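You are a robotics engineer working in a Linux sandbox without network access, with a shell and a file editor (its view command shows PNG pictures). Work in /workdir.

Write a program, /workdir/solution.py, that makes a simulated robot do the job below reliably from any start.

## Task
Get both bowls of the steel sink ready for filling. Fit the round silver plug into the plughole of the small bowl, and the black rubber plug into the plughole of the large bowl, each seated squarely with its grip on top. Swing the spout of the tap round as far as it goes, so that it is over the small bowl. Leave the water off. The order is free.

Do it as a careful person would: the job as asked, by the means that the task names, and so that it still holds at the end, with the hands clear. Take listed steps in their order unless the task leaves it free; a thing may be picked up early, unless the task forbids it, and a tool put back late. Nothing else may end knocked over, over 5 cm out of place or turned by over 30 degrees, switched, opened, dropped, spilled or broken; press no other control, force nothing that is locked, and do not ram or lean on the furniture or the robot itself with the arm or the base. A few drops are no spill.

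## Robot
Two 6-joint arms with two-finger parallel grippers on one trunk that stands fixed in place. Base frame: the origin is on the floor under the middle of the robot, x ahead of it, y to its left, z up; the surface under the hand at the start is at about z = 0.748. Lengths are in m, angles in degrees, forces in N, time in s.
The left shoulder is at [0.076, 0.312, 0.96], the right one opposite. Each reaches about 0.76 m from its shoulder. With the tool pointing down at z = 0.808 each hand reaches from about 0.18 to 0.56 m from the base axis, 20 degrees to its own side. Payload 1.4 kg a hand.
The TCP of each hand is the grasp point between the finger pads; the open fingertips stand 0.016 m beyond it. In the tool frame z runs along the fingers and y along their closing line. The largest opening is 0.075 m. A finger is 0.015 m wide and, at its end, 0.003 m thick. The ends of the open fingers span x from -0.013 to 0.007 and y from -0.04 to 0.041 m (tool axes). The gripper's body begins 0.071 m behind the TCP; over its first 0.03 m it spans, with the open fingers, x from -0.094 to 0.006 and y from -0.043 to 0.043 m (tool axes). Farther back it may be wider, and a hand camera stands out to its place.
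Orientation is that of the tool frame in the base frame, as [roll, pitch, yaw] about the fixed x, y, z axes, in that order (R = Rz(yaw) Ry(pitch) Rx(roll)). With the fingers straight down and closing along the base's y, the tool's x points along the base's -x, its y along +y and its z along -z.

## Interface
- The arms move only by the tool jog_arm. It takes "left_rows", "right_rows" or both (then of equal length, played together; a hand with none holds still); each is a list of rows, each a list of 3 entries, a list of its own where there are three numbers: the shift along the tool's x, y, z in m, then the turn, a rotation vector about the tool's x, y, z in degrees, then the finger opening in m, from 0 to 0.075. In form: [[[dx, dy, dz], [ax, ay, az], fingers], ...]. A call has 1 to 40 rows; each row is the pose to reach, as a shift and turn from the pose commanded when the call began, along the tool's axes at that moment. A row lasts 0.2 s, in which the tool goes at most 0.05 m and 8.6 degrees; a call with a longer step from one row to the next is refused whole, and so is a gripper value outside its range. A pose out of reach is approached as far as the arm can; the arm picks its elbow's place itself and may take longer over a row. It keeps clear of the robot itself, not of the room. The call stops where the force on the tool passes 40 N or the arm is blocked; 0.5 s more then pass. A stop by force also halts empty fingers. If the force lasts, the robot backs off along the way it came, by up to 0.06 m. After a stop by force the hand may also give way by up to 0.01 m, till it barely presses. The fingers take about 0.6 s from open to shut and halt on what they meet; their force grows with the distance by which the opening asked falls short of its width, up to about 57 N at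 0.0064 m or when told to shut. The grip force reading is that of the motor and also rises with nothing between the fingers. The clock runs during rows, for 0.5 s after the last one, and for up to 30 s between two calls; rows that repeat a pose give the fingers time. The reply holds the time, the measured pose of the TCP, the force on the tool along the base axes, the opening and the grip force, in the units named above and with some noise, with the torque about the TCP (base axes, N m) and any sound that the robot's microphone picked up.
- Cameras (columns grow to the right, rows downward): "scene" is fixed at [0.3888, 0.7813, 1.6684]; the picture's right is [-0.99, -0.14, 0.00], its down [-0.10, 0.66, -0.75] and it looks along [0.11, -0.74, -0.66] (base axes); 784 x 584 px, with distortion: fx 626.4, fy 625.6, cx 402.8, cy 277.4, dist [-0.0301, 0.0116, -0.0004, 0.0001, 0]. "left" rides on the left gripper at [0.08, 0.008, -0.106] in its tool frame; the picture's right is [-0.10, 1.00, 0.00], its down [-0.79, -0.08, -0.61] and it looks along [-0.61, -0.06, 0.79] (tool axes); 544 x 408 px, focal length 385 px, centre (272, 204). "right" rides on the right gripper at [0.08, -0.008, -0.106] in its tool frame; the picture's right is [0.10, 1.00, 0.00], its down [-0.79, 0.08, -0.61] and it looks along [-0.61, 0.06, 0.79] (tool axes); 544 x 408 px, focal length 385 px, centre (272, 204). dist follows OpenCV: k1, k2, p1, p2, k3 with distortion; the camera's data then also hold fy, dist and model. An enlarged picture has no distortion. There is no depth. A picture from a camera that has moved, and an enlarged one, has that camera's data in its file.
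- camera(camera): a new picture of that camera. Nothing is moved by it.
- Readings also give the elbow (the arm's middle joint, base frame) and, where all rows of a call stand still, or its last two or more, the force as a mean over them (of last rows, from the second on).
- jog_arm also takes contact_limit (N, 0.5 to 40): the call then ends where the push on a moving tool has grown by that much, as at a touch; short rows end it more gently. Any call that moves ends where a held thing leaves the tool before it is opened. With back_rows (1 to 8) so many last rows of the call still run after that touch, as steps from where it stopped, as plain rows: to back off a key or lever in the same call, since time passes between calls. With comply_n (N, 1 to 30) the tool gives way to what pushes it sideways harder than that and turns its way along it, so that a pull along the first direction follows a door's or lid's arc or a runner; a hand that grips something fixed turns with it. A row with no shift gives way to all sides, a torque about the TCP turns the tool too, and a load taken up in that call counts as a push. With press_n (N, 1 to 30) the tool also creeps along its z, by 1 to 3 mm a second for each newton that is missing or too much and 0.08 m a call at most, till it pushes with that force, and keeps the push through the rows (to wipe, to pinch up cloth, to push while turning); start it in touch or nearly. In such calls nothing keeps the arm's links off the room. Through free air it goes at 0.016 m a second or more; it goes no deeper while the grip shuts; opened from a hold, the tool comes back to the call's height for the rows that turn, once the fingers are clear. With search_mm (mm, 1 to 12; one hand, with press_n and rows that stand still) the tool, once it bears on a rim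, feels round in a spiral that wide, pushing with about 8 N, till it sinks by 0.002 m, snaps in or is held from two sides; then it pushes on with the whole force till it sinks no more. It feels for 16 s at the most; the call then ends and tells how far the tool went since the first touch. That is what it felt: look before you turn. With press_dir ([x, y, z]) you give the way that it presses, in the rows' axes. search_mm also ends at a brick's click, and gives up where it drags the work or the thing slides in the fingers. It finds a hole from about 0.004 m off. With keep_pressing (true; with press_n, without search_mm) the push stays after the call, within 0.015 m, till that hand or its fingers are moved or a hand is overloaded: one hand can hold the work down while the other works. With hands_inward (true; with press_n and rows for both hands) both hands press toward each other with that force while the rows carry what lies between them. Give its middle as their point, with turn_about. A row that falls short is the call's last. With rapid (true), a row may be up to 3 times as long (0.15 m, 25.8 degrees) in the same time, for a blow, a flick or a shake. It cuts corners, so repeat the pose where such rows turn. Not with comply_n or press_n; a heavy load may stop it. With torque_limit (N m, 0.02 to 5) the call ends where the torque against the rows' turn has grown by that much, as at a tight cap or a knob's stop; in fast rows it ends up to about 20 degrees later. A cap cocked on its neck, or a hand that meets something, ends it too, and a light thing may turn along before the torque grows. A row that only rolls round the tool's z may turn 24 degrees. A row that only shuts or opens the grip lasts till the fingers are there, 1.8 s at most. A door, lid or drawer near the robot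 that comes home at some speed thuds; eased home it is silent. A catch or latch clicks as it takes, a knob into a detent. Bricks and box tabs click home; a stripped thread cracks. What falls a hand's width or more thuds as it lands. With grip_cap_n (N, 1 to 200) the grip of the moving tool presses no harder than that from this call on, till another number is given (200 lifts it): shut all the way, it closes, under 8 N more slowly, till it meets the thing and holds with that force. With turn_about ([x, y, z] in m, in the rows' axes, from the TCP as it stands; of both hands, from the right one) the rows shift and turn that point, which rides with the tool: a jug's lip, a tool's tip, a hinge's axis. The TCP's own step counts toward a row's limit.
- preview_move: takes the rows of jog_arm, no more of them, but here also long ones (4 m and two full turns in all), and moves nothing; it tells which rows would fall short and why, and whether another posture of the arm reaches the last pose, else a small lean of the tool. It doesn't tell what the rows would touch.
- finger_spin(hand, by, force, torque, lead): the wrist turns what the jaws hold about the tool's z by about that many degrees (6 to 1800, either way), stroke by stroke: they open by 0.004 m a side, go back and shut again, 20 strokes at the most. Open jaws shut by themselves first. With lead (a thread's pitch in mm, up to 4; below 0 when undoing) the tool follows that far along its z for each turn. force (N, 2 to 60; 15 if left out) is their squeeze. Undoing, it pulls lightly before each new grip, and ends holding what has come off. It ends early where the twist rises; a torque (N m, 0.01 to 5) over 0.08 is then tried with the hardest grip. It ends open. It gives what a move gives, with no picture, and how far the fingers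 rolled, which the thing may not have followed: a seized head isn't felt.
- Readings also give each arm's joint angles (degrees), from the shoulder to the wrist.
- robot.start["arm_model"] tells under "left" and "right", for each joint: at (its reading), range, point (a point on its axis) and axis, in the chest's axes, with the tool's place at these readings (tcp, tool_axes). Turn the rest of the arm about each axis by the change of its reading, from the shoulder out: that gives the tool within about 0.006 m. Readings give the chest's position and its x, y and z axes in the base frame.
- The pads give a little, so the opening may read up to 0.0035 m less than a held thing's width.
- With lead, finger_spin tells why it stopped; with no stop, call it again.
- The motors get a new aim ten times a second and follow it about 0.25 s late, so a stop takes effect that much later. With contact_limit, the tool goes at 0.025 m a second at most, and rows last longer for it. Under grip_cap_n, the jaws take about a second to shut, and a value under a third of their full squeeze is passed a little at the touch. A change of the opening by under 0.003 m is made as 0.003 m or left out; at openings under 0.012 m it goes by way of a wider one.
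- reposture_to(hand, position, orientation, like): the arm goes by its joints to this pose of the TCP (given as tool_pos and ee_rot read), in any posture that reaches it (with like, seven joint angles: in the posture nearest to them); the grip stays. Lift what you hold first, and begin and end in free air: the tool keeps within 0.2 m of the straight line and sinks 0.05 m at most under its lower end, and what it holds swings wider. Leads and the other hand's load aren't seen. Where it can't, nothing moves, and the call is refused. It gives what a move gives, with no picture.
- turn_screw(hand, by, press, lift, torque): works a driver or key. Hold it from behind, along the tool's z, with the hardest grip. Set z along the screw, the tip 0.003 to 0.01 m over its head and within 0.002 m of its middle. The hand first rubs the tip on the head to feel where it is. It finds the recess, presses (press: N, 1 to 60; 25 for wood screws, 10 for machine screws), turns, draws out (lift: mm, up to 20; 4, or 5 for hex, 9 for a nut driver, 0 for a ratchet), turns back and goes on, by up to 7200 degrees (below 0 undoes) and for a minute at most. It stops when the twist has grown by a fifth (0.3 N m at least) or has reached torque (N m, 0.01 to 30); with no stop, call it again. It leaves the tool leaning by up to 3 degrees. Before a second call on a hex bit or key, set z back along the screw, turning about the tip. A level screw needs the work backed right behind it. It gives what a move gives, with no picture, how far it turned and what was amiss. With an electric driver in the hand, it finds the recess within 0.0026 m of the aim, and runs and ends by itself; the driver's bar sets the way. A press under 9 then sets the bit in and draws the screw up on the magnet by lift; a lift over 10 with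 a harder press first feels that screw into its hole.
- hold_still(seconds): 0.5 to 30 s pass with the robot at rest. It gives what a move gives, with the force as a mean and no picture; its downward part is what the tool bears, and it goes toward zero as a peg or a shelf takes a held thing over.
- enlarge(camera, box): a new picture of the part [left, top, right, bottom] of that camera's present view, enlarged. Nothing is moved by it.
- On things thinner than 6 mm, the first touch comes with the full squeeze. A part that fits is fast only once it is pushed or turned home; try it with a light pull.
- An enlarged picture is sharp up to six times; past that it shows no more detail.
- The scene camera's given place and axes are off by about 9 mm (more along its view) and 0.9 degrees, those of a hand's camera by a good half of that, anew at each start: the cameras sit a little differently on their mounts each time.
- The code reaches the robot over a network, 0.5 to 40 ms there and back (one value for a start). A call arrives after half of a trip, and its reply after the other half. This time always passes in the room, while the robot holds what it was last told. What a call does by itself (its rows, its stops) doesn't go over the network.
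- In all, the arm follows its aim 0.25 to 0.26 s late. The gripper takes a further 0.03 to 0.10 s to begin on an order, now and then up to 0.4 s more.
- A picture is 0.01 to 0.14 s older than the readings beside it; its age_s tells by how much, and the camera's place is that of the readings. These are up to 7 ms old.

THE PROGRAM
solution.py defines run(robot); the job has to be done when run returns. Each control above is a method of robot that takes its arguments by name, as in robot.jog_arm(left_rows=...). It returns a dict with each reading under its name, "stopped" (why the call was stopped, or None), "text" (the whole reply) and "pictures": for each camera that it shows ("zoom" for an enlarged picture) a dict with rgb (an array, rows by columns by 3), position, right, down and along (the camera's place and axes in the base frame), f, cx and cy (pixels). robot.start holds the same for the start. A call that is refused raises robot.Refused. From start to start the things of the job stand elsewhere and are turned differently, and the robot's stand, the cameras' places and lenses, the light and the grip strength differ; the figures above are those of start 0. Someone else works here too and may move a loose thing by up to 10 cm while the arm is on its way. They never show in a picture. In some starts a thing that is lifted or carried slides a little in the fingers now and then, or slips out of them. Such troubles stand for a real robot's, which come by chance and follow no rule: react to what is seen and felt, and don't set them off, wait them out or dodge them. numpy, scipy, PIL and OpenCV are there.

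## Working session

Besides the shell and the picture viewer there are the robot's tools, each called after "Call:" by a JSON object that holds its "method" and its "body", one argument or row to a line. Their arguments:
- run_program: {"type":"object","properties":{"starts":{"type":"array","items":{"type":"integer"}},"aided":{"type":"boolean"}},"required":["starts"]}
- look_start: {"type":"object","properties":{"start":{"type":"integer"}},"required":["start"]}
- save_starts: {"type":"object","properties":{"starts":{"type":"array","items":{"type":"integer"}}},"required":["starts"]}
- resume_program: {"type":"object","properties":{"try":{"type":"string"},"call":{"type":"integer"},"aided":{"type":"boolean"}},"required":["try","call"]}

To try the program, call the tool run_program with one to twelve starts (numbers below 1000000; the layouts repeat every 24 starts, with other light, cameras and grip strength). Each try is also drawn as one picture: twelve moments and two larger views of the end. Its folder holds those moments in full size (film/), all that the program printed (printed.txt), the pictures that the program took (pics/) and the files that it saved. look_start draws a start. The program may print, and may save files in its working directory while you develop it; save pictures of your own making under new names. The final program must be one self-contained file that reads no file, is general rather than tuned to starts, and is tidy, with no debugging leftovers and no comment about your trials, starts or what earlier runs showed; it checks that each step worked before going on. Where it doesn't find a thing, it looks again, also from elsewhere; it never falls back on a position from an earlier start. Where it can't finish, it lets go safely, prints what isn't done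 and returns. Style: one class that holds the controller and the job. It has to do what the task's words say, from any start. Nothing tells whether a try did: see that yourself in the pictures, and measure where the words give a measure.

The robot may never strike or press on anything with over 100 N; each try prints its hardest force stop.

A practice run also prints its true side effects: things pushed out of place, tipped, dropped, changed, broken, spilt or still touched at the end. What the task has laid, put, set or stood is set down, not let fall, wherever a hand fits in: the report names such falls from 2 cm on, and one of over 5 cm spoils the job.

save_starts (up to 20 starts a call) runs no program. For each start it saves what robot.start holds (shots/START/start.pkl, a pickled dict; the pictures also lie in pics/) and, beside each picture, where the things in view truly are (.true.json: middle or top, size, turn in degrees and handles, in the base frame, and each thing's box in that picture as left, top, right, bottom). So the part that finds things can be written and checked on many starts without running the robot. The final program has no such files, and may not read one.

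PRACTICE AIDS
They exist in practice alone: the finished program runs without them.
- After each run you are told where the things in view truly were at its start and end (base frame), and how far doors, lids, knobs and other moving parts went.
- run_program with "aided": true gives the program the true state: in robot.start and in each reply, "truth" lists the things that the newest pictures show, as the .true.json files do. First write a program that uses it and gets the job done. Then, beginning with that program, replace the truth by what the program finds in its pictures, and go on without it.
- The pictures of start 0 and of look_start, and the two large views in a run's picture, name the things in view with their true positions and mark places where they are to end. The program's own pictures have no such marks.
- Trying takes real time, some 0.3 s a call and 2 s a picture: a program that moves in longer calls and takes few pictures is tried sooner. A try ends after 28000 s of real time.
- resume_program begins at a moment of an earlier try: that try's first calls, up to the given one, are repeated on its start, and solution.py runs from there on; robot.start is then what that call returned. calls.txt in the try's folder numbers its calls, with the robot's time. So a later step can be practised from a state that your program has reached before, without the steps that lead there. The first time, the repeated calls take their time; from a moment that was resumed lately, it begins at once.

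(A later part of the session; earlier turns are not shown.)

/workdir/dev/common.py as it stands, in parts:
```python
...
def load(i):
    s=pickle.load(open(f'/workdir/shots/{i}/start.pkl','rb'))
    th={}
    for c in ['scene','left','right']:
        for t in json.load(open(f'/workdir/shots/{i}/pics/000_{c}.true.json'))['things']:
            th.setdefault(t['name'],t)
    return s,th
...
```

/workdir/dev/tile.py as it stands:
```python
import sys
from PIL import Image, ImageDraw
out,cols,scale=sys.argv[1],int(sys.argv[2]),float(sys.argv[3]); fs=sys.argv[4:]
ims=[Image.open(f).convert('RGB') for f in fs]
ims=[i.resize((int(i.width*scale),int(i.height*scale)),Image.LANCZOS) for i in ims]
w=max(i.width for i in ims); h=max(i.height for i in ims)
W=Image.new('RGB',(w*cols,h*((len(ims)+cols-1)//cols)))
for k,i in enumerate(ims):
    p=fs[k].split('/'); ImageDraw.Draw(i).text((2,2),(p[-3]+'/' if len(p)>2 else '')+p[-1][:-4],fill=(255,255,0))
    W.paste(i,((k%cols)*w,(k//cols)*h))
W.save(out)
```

Call:
{"method": "run_program", "body": {
  "starts": [212,213,214,215,216,217,218,219,220,221,222,223]
}}

```text
start 212: the program ran to its end; ended at 250 s after 160 calls; force stops 0; side effects: none; picture: runs/027_start212/film.png
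truly, at the start (base frame, m): plug middle [0.473, 0.385, 0.919], turned -61.0 degrees; small bowl plughole top [0.555, 0.1, 0.748], turned -90.0 degrees; large bowl plug middle [0.699, -0.369, 0.776], turned -28.0 degrees; large bowl plughole top [0.585, -0.305, 0.748], turned -90.0 degrees; tap spout middle [0.664, -0.143, 1.017], turned to 50.0 degrees (shut 0.0, open 115.0); pot scraper middle [0.683, -0.184, 0.815], turned -90.0 degrees; mixer tap lever middle [0.787, -0.094, 1.009], turned to -0.0 degrees (shut 0.0, open 28.0); dish liquid bottle middle [0.28, -0.655, 0.852], turned -100.0 degrees
truly, at the end (base frame, m): plug middle [0.554, 0.102, 0.761], turned -105.0 degrees; small bowl plughole top [0.555, 0.1, 0.748], turned -90.0 degrees; large bowl plug middle [0.586, -0.306, 0.776], turned 8.0 degrees; large bowl plughole top [0.585, -0.305, 0.748], turned -90.0 degrees; tap spout middle [0.685, 0.006, 1.017], turned to 115.0 degrees (shut 0.0, open 115.0); garden spray trigger middle [0.065, -0.657, 1.018], turned to -0.0 degrees (shut 0.0, open 20.0); dish liquid bottle middle [0.28, -0.655, 0.852], turned -100.0 degrees; garden spray bottle middle [0.096, -0.666, 0.918], turned -105.0 degrees; lemon cleaner bottle middle [0.243, -0.796, 0.893], turned -10.0 degrees
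truly, parts that move: tap spout turns from 0 (shut) to 115 (open) degrees: 50 at the start, 50 to 115 on the way, 115 at the end; mixer tap lever turns from 0 (shut) to 28 (open) degrees: -0 at the start, -0 to -0 on the way, -0 at the end; garden spray trigger turns from 0 (shut) to 20 (open) degrees: -0 at the start, -0 to -0 on the way, -0 at the end
Done.

start 213: the program ran to its end; ended at 249 s after 169 calls; force stops 0; side effects: none; picture: runs/027_start213/film.png
truly, at the start (base frame, m): plug middle [0.558, 0.295, 0.919], turned 174.0 degrees; small bowl plughole top [0.555, 0.1, 0.748], turned -90.0 degrees; large bowl plug middle [0.57, -0.272, 0.776], turned -100.0 degrees; large bowl plughole top [0.585, -0.305, 0.748], turned -90.0 degrees; tap spout middle [0.664, -0.143, 1.017], turned to 50.0 degrees (shut 0.0, open 115.0); pot scraper middle [0.683, -0.184, 0.815], turned -90.0 degrees; mixer tap lever middle [0.787, -0.094, 1.009], turned to -0.0 degrees (shut 0.0, open 28.0); dish liquid bottle middle [0.28, -0.655, 0.852], turned -100.0 degrees
truly, at the end (base frame, m): plug middle [0.556, 0.101, 0.761], turned 138.0 degrees; small bowl plughole top [0.555, 0.1, 0.748], turned -90.0 degrees; large bowl plug middle [0.585, -0.305, 0.776], turned -138.0 degrees; large bowl plughole top [0.585, -0.305, 0.748], turned -90.0 degrees; tap spout middle [0.685, 0.006, 1.017], turned to 115.0 degrees (shut 0.0, open 115.0); garden spray trigger middle [0.065, -0.657, 1.018], turned to -0.0 degrees (shut 0.0, open 20.0); dish liquid bottle middle [0.28, -0.655, 0.852], turned -100.0 degrees; garden spray bottle middle [0.096, -0.666, 0.918], turned -105.0 degrees; lemon cleaner bottle middle [0.243, -0.796, 0.893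], turned -10.0 degrees
truly, parts that move: tap spout turns from 0 (shut) to 115 (open) degrees: 50 at the start, 50 to 115 on the way, 115 at the end; mixer tap lever turns from 0 (shut) to 28 (open) degrees: -0 at the start, -0 to -0 on the way, -0 at the end; garden spray trigger turns from 0 (shut) to 20 (open) degrees: -0 at the start, -0 to -0 on the way, -0 at the end
Done.

start 214: the program ran to its end; ended at 256 s after 157 calls; force stops 0; side effects: none; picture: runs/027_start214/film.png
truly, at the start (base frame, m): plug middle [0.51, 0.467, 0.919], turned 37.0 degrees; small bowl plughole top [0.605, 0.1, 0.748], turned -90.0 degrees; large bowl plug middle [0.669, -0.328, 0.776], turned -112.0 degrees; large bowl plughole top [0.635, -0.305, 0.748], turned -90.0 degrees; tap spout middle [0.714, -0.143, 1.017], turned to 50.0 degrees (shut 0.0, open 115.0); dish liquid bottle middle [0.33, -0.655, 0.852], turned -100.0 degrees; garden spray bottle middle [0.146, -0.666, 0.918], turned -105.0 degrees; pot scraper middle [0.733, -0.184, 0.815], turned -90.0 degrees
truly, at the end (base frame, m): plug middle [0.604, 0.101, 0.761], turned -16.0 degrees; small bowl plughole top [0.605, 0.1, 0.748], turned -90.0 degrees; large bowl plug middle [0.636, -0.304, 0.776], turned -87.0 degrees; large bowl plughole top [0.635, -0.305, 0.748], turned -90.0 degrees; tap spout middle [0.735, 0.006, 1.017], turned to 115.0 degrees (shut 0.0, open 115.0); garden spray trigger middle [0.115, -0.657, 1.018], turned to -0.0 degrees (shut 0.0, open 20.0); garden spray bottle middle [0.146, -0.666, 0.918], turned -105.0 degrees; dish liquid bottle middle [0.33, -0.655, 0.852], turned -100.0 degrees; lemon cleaner bottle middle [0.293, -0.796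, 0.893], turned -10.0 degrees
truly, parts that move: tap spout turns from 0 (shut) to 115 (open) degrees: 50 at the start, 50 to 115 on the way, 115 at the end; mixer tap lever turns from 0 (shut) to 28 (open) degrees: -0 at the start, -0 to -0 on the way, -0 at the end; garden spray trigger turns from 0 (shut) to 20 (open) degrees: -0 at the start, -0 to -0 on the way, -0 at the end
Done.

start 215: the program ran to its end; ended at 221 s after 142 calls; force stops 0; side effects: none; picture: runs/027_start215/film.png
truly, at the start (base frame, m): plug middle [0.575, 0.284, 0.919], turned -134.0 degrees; small bowl plughole top [0.555, 0.05, 0.748], turned -90.0 degrees; large bowl plug middle [0.625, -0.38, 0.776], turned 134.0 degrees; large bowl plughole top [0.585, -0.355, 0.748], turned -90.0 degrees; tap spout middle [0.664, -0.193, 1.017], turned to 50.0 degrees (shut 0.0, open 115.0); pot scraper middle [0.683, -0.234, 0.815], turned -90.0 degrees; mixer tap lever middle [0.787, -0.144, 1.009], turned to -0.0 degrees (shut 0.0, open 28.0)
truly, at the end (base frame, m): plug middle [0.554, 0.051, 0.761], turned -175.0 degrees; small bowl plughole top [0.555, 0.05, 0.748], turned -90.0 degrees; large bowl plug middle [0.585, -0.356, 0.776], turned 136.0 degrees; large bowl plughole top [0.585, -0.355, 0.748], turned -90.0 degrees; tap spout middle [0.685, -0.044, 1.017], turned to 115.0 degrees (shut 0.0, open 115.0)
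truly, parts that move: tap spout turns from 0 (shut) to 115 (open) degrees: 50 at the start, 50 to 115 on the way, 115 at the end; mixer tap lever turns from 0 (shut) to 28 (open) degrees: -0 at the start, -0 to -0 on the way, -0 at the end
Done.

start 216: the program ran to its end; ended at 245 s after 163 calls; force stops 0; side effects: none; picture: runs/027_start216/film.png
truly, at the start (base frame, m): plug middle [0.491, 0.348, 0.919], turned -136.0 degrees; large bowl plug middle [0.712, -0.34, 0.776], turned -140.0 degrees; large bowl plughole top [0.585, -0.305, 0.748], turned -90.0 degrees; tap spout middle [0.664, -0.143, 1.017], turned to 50.0 degrees (shut 0.0, open 115.0); pot scraper middle [0.683, -0.184, 0.815], turned -90.0 degrees; mixer tap lever middle [0.787, -0.094, 1.009], turned to -0.0 degrees (shut 0.0, open 28.0); dish liquid bottle middle [0.28, -0.655, 0.852], turned -100.0 degrees
truly, at the end (base frame, m): plug middle [0.552, 0.101, 0.761], turned 179.0 degrees; small bowl plughole top [0.555, 0.1, 0.748], turned -90.0 degrees; large bowl plug middle [0.585, -0.303, 0.776], turned -107.0 degrees; large bowl plughole top [0.585, -0.305, 0.748], turned -90.0 degrees; tap spout middle [0.685, 0.006, 1.017], turned to 115.0 degrees (shut 0.0, open 115.0); garden spray trigger middle [0.065, -0.657, 1.018], turned to -0.0 degrees (shut 0.0, open 20.0); dish liquid bottle middle [0.28, -0.655, 0.852], turned -100.0 degrees; garden spray bottle middle [0.096, -0.666, 0.918], turned -105.0 degrees; lemon cleaner bottle middle [0.243, -0.796, 0.893], turned -10.0 degrees
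truly, parts that move: tap spout turns from 0 (shut) to 115 (open) degrees: 50 at the start, 50 to 115 on the way, 115 at the end; mixer tap lever turns from 0 (shut) to 28 (open) degrees: -0 at the start, -0 to -0 on the way, -0 at the end; garden spray trigger turns from 0 (shut) to 20 (open) degrees: -0 at the start, -0 to -0 on the way, -0 at the end
Done.

start 217: the program ran to its end; ended at 258 s after 161 calls; force stops 0; side effects: none; picture: runs/027_start217/film.png
truly, at the start (base frame, m): plug middle [0.401, 0.302, 0.919], turned 82.0 degrees; small bowl plughole top [0.555, 0.1, 0.748], turned -90.0 degrees; large bowl plug middle [0.693, -0.358, 0.776], turned 67.0 degrees; large bowl plughole top [0.585, -0.305, 0.748], turned -90.0 degrees; tap spout middle [0.664, -0.143, 1.017], turned to 50.0 degrees (shut 0.0, open 115.0); pot scraper middle [0.683, -0.184, 0.815], turned -90.0 degrees; mixer tap lever middle [0.787, -0.094, 1.009], turned to -0.0 degrees (shut 0.0, open 28.0); dish liquid bottle middle [0.28, -0.655, 0.852], turned -100.0 degrees
truly, at the end (base frame, m): plug middle [0.554, 0.101, 0.761], turned 49.0 degrees; small bowl plughole top [0.555, 0.1, 0.748], turned -90.0 degrees; large bowl plug middle [0.585, -0.304, 0.776], turned 80.0 degrees; large bowl plughole top [0.585, -0.305, 0.748], turned -90.0 degrees; tap spout middle [0.685, 0.006, 1.017], turned to 115.0 degrees (shut 0.0, open 115.0); garden spray trigger middle [0.065, -0.657, 1.018], turned to -0.0 degrees (shut 0.0, open 20.0); dish liquid bottle middle [0.28, -0.655, 0.852], turned -100.0 degrees; garden spray bottle middle [0.096, -0.666, 0.918], turned -105.0 degrees; lemon cleaner bottle middle [0.243, -0.796, 0.893],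 turned -10.0 degrees
truly, parts that move: tap spout turns from 0 (shut) to 115 (open) degrees: 50 at the start, 50 to 115 on the way, 115 at the end; mixer tap lever turns from 0 (shut) to 28 (open) degrees: -0 at the start, -0 to -0 on the way, -0 at the end; garden spray trigger turns from 0 (shut) to 20 (open) degrees: -0 at the start, -0 to -0 on the way, -0 at the end
Done.

start 218: the program ran to its end; ended at 234 s after 156 calls; force stops 0; side effects: none; picture: runs/027_start218/film.png
truly, at the start (base frame, m): plug middle [0.609, 0.388, 0.919], turned 31.0 degrees; small bowl plughole top [0.555, 0.1, 0.748], turned -90.0 degrees; large bowl plug middle [0.586, -0.281, 0.776], turned -110.0 degrees; large bowl plughole top [0.585, -0.305, 0.748], turned -90.0 degrees; tap spout middle [0.664, -0.143, 1.017], turned to 50.0 degrees (shut 0.0, open 115.0); pot scraper middle [0.683, -0.184, 0.815], turned -90.0 degrees; mixer tap lever middle [0.787, -0.094, 1.009], turned to -0.0 degrees (shut 0.0, open 28.0); dish liquid bottle middle [0.28, -0.655, 0.852], turned -100.0 degrees
truly, at the end (base frame, m): plug middle [0.552, 0.1, 0.761], turned -21.0 degrees; small bowl plughole top [0.555, 0.1, 0.748], turned -90.0 degrees; large bowl plug middle [0.588, -0.305, 0.776], turned -112.0 degrees; large bowl plughole top [0.585, -0.305, 0.748], turned -90.0 degrees; tap spout middle [0.685, 0.006, 1.017], turned to 115.0 degrees (shut 0.0, open 115.0); garden spray trigger middle [0.065, -0.657, 1.018], turned to -0.0 degrees (shut 0.0, open 20.0); dish liquid bottle middle [0.28, -0.655, 0.852], turned -100.0 degrees; garden spray bottle middle [0.096, -0.666, 0.918], turned -105.0 degrees; lemon cleaner bottle middle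 [0.243, -0.796, 0.893], turned -10.0 degrees
truly, parts that move: tap spout turns from 0 (shut) to 115 (open) degrees: 50 at the start, 50 to 115 on the way, 115 at the end; mixer tap lever turns from 0 (shut) to 28 (open) degrees: -0 at the start, -0 to -0 on the way, -0 at the end; garden spray trigger turns from 0 (shut) to 20 (open) degrees: -0 at the start, -0 to -0 on the way, -0 at the end
Done.

start 219: the program ran to its end; ended at 280 s after 178 calls; force stops 0; side effects: none; picture: runs/027_start219/film.png
truly, at the start (base frame, m): plug middle [0.503, 0.434, 0.919], turned -42.0 degrees; small bowl plughole top [0.605, 0.1, 0.748], turned -90.0 degrees; large bowl plug middle [0.707, -0.275, 0.776], turned -160.0 degrees; large bowl plughole top [0.635, -0.305, 0.748], turned -90.0 degrees; tap spout middle [0.714, -0.143, 1.017], turned to 50.0 degrees (shut 0.0, open 115.0); garden spray bottle middle [0.146, -0.666, 0.918], turned -105.0 degrees; garden spray trigger middle [0.115, -0.657, 1.018], turned to -0.0 degrees (shut 0.0, open 20.0); pot scraper middle [0.733, -0.184, 0.815], turned -90.0 degrees
truly, at the end (base frame, m): plug middle [0.606, 0.101, 0.761], turned -107.0 degrees; small bowl plughole top [0.605, 0.1, 0.748], turned -90.0 degrees; large bowl plug middle [0.636, -0.304, 0.776], turned 174.0 degrees; large bowl plughole top [0.635, -0.305, 0.748], turned -90.0 degrees; tap spout middle [0.735, 0.006, 1.017], turned to 115.0 degrees (shut 0.0, open 115.0); garden spray trigger middle [0.115, -0.657, 1.018], turned to -0.0 degrees (shut 0.0, open 20.0); garden spray bottle middle [0.146, -0.666, 0.918], turned -105.0 degrees; dish liquid bottle middle [0.33, -0.655, 0.852], turned -100.0 degrees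; lemon cleaner bottle middle [0.293, -0.796, 0.893], turned -10.0 degrees
truly, parts that move: tap spout turns from 0 (shut) to 115 (open) degrees: 50 at the start, 50 to 115 on the way, 115 at the end; garden spray trigger turns from 0 (shut) to 20 (open) degrees: -0 at the start, -0 to -0 on the way, -0 at the end; mixer tap lever turns from 0 (shut) to 28 (open) degrees: -0 at the start, -0 to -0 on the way, -0 at the end
Done.

start 220: the program ran to its end; ended at 267 s after 175 calls; force stops 0; side effects: none; picture: runs/027_start220/film.png
truly, at the start (base frame, m): plug middle [0.53, 0.426, 0.919], turned 135.0 degrees; small bowl plughole top [0.605, 0.15, 0.748], turned -90.0 degrees; large bowl plug middle [0.682, -0.301, 0.776], turned -63.0 degrees; large bowl plughole top [0.635, -0.255, 0.748], turned -90.0 degrees; tap spout middle [0.714, -0.093, 1.017], turned to 50.0 degrees (shut 0.0, open 115.0); dish liquid bottle middle [0.33, -0.605, 0.852], turned -100.0 degrees; garden spray bottle middle [0.146, -0.616, 0.918], turned -105.0 degrees; lemon cleaner bottle middle [0.293, -0.746, 0.893], turned -10.0 degrees
truly, at the end (base frame, m): plug middle [0.604, 0.151, 0.761], turned 90.0 degrees; small bowl plughole top [0.605, 0.15, 0.748], turned -90.0 degrees; large bowl plug middle [0.636, -0.254, 0.776], turned -39.0 degrees; large bowl plughole top [0.635, -0.255, 0.748], turned -90.0 degrees; tap spout middle [0.735, 0.056, 1.017], turned to 115.0 degrees (shut 0.0, open 115.0); garden spray bottle middle [0.146, -0.616, 0.918], turned -105.0 degrees; dish liquid bottle middle [0.33, -0.605, 0.852], turned -100.0 degrees; lemon cleaner bottle middle [0.293, -0.746, 0.893], turned -10.0 degrees
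truly, parts that move: tap spout turns from 0 (shut) to 115 (open) degrees: 50 at the start, 50 to 115 on the way, 115 at the end; lemon cleaner trigger turns from 0 (shut) to 20 (open) degrees: -0 at the start, -0 to -0 on the way, -0 at the end; mixer tap lever turns from 0 (shut) to 28 (open) degrees: -0 at the start, -0 to -0 on the way, -0 at the end
Done.

start 221: the program ran to its end; ended at 247 s after 171 calls; force stops 0; side effects: none; picture: runs/027_start221/film.png
truly, at the start (base frame, m): plug middle [0.491, 0.317, 0.919], turned 156.0 degrees; small bowl plughole top [0.555, 0.05, 0.748], turned -90.0 degrees; large bowl plug middle [0.596, -0.329, 0.776], turned 146.0 degrees; large bowl plughole top [0.585, -0.355, 0.748], turned -90.0 degrees; tap spout middle [0.664, -0.193, 1.017], turned to 50.0 degrees (shut 0.0, open 115.0); pot scraper middle [0.683, -0.234, 0.815], turned -90.0 degrees; mixer tap lever middle [0.787, -0.144, 1.009], turned to -0.0 degrees (shut 0.0, open 28.0)
truly, at the end (base frame, m): plug middle [0.554, 0.051, 0.761], turned 114.0 degrees; small bowl plughole top [0.555, 0.05, 0.748], turned -90.0 degrees; large bowl plug middle [0.588, -0.354, 0.776], turned 144.0 degrees; large bowl plughole top [0.585, -0.355, 0.748], turned -90.0 degrees; tap spout middle [0.685, -0.044, 1.017], turned to 115.0 degrees (shut 0.0, open 115.0); dish liquid bottle middle [0.28, -0.705, 0.852], turned -100.0 degrees; garden spray bottle middle [0.096, -0.716, 0.918], turned -105.0 degrees
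truly, parts that move: tap spout turns from 0 (shut) to 115 (open) degrees: 50 at the start, 50 to 115 on the way, 115 at the end; mixer tap lever turns from 0 (shut) to 28 (open) degrees: -0 at the start, -0 to -0 on the way, -0 at the end
Done.

start 222: the program ran to its end; ended at 247 s after 166 calls; force stops 0; side effects: none; picture: runs/027_start222/film.png
truly, at the start (base frame, m): plug middle [0.55, 0.333, 0.919], turned 173.0 degrees; small bowl plughole top [0.555, 0.15, 0.748], turned -90.0 degrees; large bowl plug middle [0.636, -0.272, 0.776], turned 126.0 degrees; large bowl plughole top [0.585, -0.255, 0.748], turned -90.0 degrees; tap spout middle [0.664, -0.093, 1.017], turned to 50.0 degrees (shut 0.0, open 115.0); pot scraper middle [0.683, -0.134, 0.815], turned -90.0 degrees; dish liquid bottle middle [0.28, -0.605, 0.852], turned -100.0 degrees; mixer tap lever middle [0.787, -0.044, 1.009], turned to -0.0 degrees (shut 0.0, open 28.0)
truly, at the end (base frame, m): plug middle [0.557, 0.149, 0.761], turned 138.0 degrees; small bowl plughole top [0.555, 0.15, 0.748], turned -90.0 degrees; large bowl plug middle [0.585, -0.255, 0.776], turned 123.0 degrees; large bowl plughole top [0.585, -0.255, 0.748], turned -90.0 degrees; tap spout middle [0.685, 0.056, 1.017], turned to 115.0 degrees (shut 0.0, open 115.0); garden spray trigger middle [0.065, -0.607, 1.018], turned to -0.0 degrees (shut 0.0, open 20.0); dish liquid bottle middle [0.28, -0.605, 0.852], turned -100.0 degrees; garden spray bottle middle [0.096, -0.616, 0.918], turned -105.0 degrees; lemon cleaner bottle middle [0.243, -0.746, 0.893], turned -10.0 degrees
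truly, parts that move: tap spout turns from 0 (shut) to 115 (open) degrees: 50 at the start, 50 to 115 on the way, 115 at the end; mixer tap lever turns from 0 (shut) to 28 (open) degrees: -0 at the start, -0 to -0 on the way, -0 at the end; garden spray trigger turns from 0 (shut) to 20 (open) degrees: -0 at the start, -0 to -0 on the way, -0 at the end
Done.

start 223: the program ran to its end; ended at 263 s after 177 calls; force stops 0; side effects: none; picture: runs/027_start223/film.png
truly, at the start (base frame, m): plug middle [0.529, 0.34, 0.919], turned 70.0 degrees; small bowl plughole top [0.555, 0.1, 0.748], turned -90.0 degrees; large bowl plug middle [0.646, -0.333, 0.776], turned -178.0 degrees; large bowl plughole top [0.585, -0.305, 0.748], turned -90.0 degrees; tap spout middle [0.664, -0.143, 1.017], turned to 50.0 degrees (shut 0.0, open 115.0); pot scraper middle [0.683, -0.184, 0.815], turned -90.0 degrees; mixer tap lever middle [0.787, -0.094, 1.009], turned to -0.0 degrees (shut 0.0, open 28.0); dish liquid bottle middle [0.28, -0.655, 0.852], turned -100.0 degrees
truly, at the end (base frame, m): plug middle [0.555, 0.099, 0.761], turned 35.0 degrees; small bowl plughole top [0.555, 0.1, 0.748], turned -90.0 degrees; large bowl plug middle [0.585, -0.305, 0.776], turned -175.0 degrees; large bowl plughole top [0.585, -0.305, 0.748], turned -90.0 degrees; tap spout middle [0.685, 0.006, 1.017], turned to 115.0 degrees (shut 0.0, open 115.0); garden spray trigger middle [0.065, -0.657, 1.018], turned to -0.0 degrees (shut 0.0, open 20.0); dish liquid bottle middle [0.28, -0.655, 0.852], turned -100.0 degrees; garden spray bottle middle [0.096, -0.666, 0.918], turned -105.0 degrees
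truly, parts that move: tap spout turns from 0 (shut) to 115 (open) degrees: 50 at the start, 50 to 115 on the way, 115 at the end; mixer tap lever turns from 0 (shut) to 28 (open) degrees: -0 at the start, -0 to -0 on the way, -0 at the end; garden spray trigger turns from 0 (shut) to 20 (open) degrees: -0 at the start, -0 to -0 on the way, -0 at the end
silver plug: it slipped out of the fingers
Done.
```

```bash
cd /workdir/runs/027_start223; sed -n 14,62p calls.txt | awk '{printf "%s:%s:%s ",$1,$2,substr($4,1,3)}'; echo; grep -i "stop\|left the" calls.txt | head; cd pics; python /workdir/dev/tile.py /tmp/t.png 5 0.56 $(ls *_left.png | sed -n 3,17p); python - <<'E'
import json,glob
for f in sorted(glob.glob('*_left.json'))[2:16]: print(f,[round(x,3) for x in json.load(open(f))['position']],end='; ')
E
```

```text
14:32.5:jog 15:35.5:jog 16:36.5:hol 17:36.5:cam 18:39.4:jog 19:40.4:hol 20:40.4:cam 21:42.0:jog 22:43.8:jog 23:44.8:hol 24:44.8:cam 25:46.7:jog 26:48.2:jog 27:49.2:hol 28:49.2:cam 29:52.0:jog 30:53.8:jog 31:57.9:jog 32:57.9:enl 33:61.7:jog 34:62.7:hol 35:62.7:cam 36:65.6:jog 37:66.6:hol 38:66.6:cam 39:69.0:jog 40:70.0:hol 41:70.0:cam 42:71.7:jog 43:73.2:jog 44:74.2:hol 45:74.2:cam 46:76.2:jog 47:77.8:jog 48:78.8:hol 49:78.8:cam 50:85.5:jog 51:86.5:hol 52:86.5:cam 53:87.9:jog 54:89.0:jog 55:90.1:jog 56:91.2:jog 57:92.4:jog 58:93.9:jog 59:94.9:hol 60:94.9:cam 61:96.8:jog 62:97.9:jog 
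022_left.json [0.316, 0.335, 1.124]; 025_left.json [0.415, 0.341, 1.05]; 030_left.json [0.418, 0.337, 1.007]; 035_left.json [0.417, 0.337, 1.025]; 044_left.json [0.31, 0.302, 1.122]; 047_left.json [0.412, 0.306, 1.048]; 051_left.json [0.461, 0.322, 1.028]; 056_left.json [0.476, 0.331, 0.985]; 060_left.json [0.474, 0.332, 1.002]; 064_left.json [0.453, 0.179, 0.846]; 073_left.json [0.455, 0.178, 0.827]; 078_left.json [0.452, 0.174, 0.845]; 087_left.json [0.451, 0.174, 0.824]; 092_left.json [0.452, 0.171, 0.84]; 
```

View /tmp/t.png

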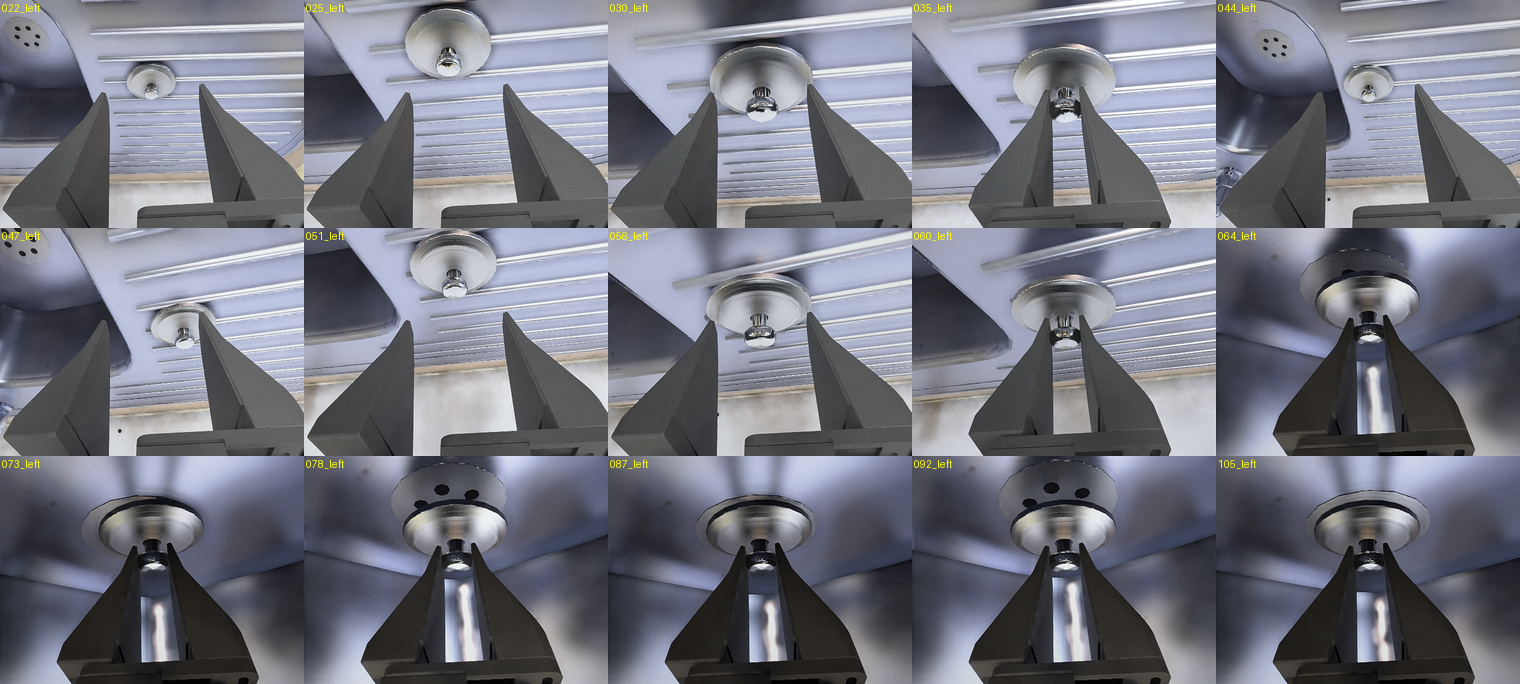

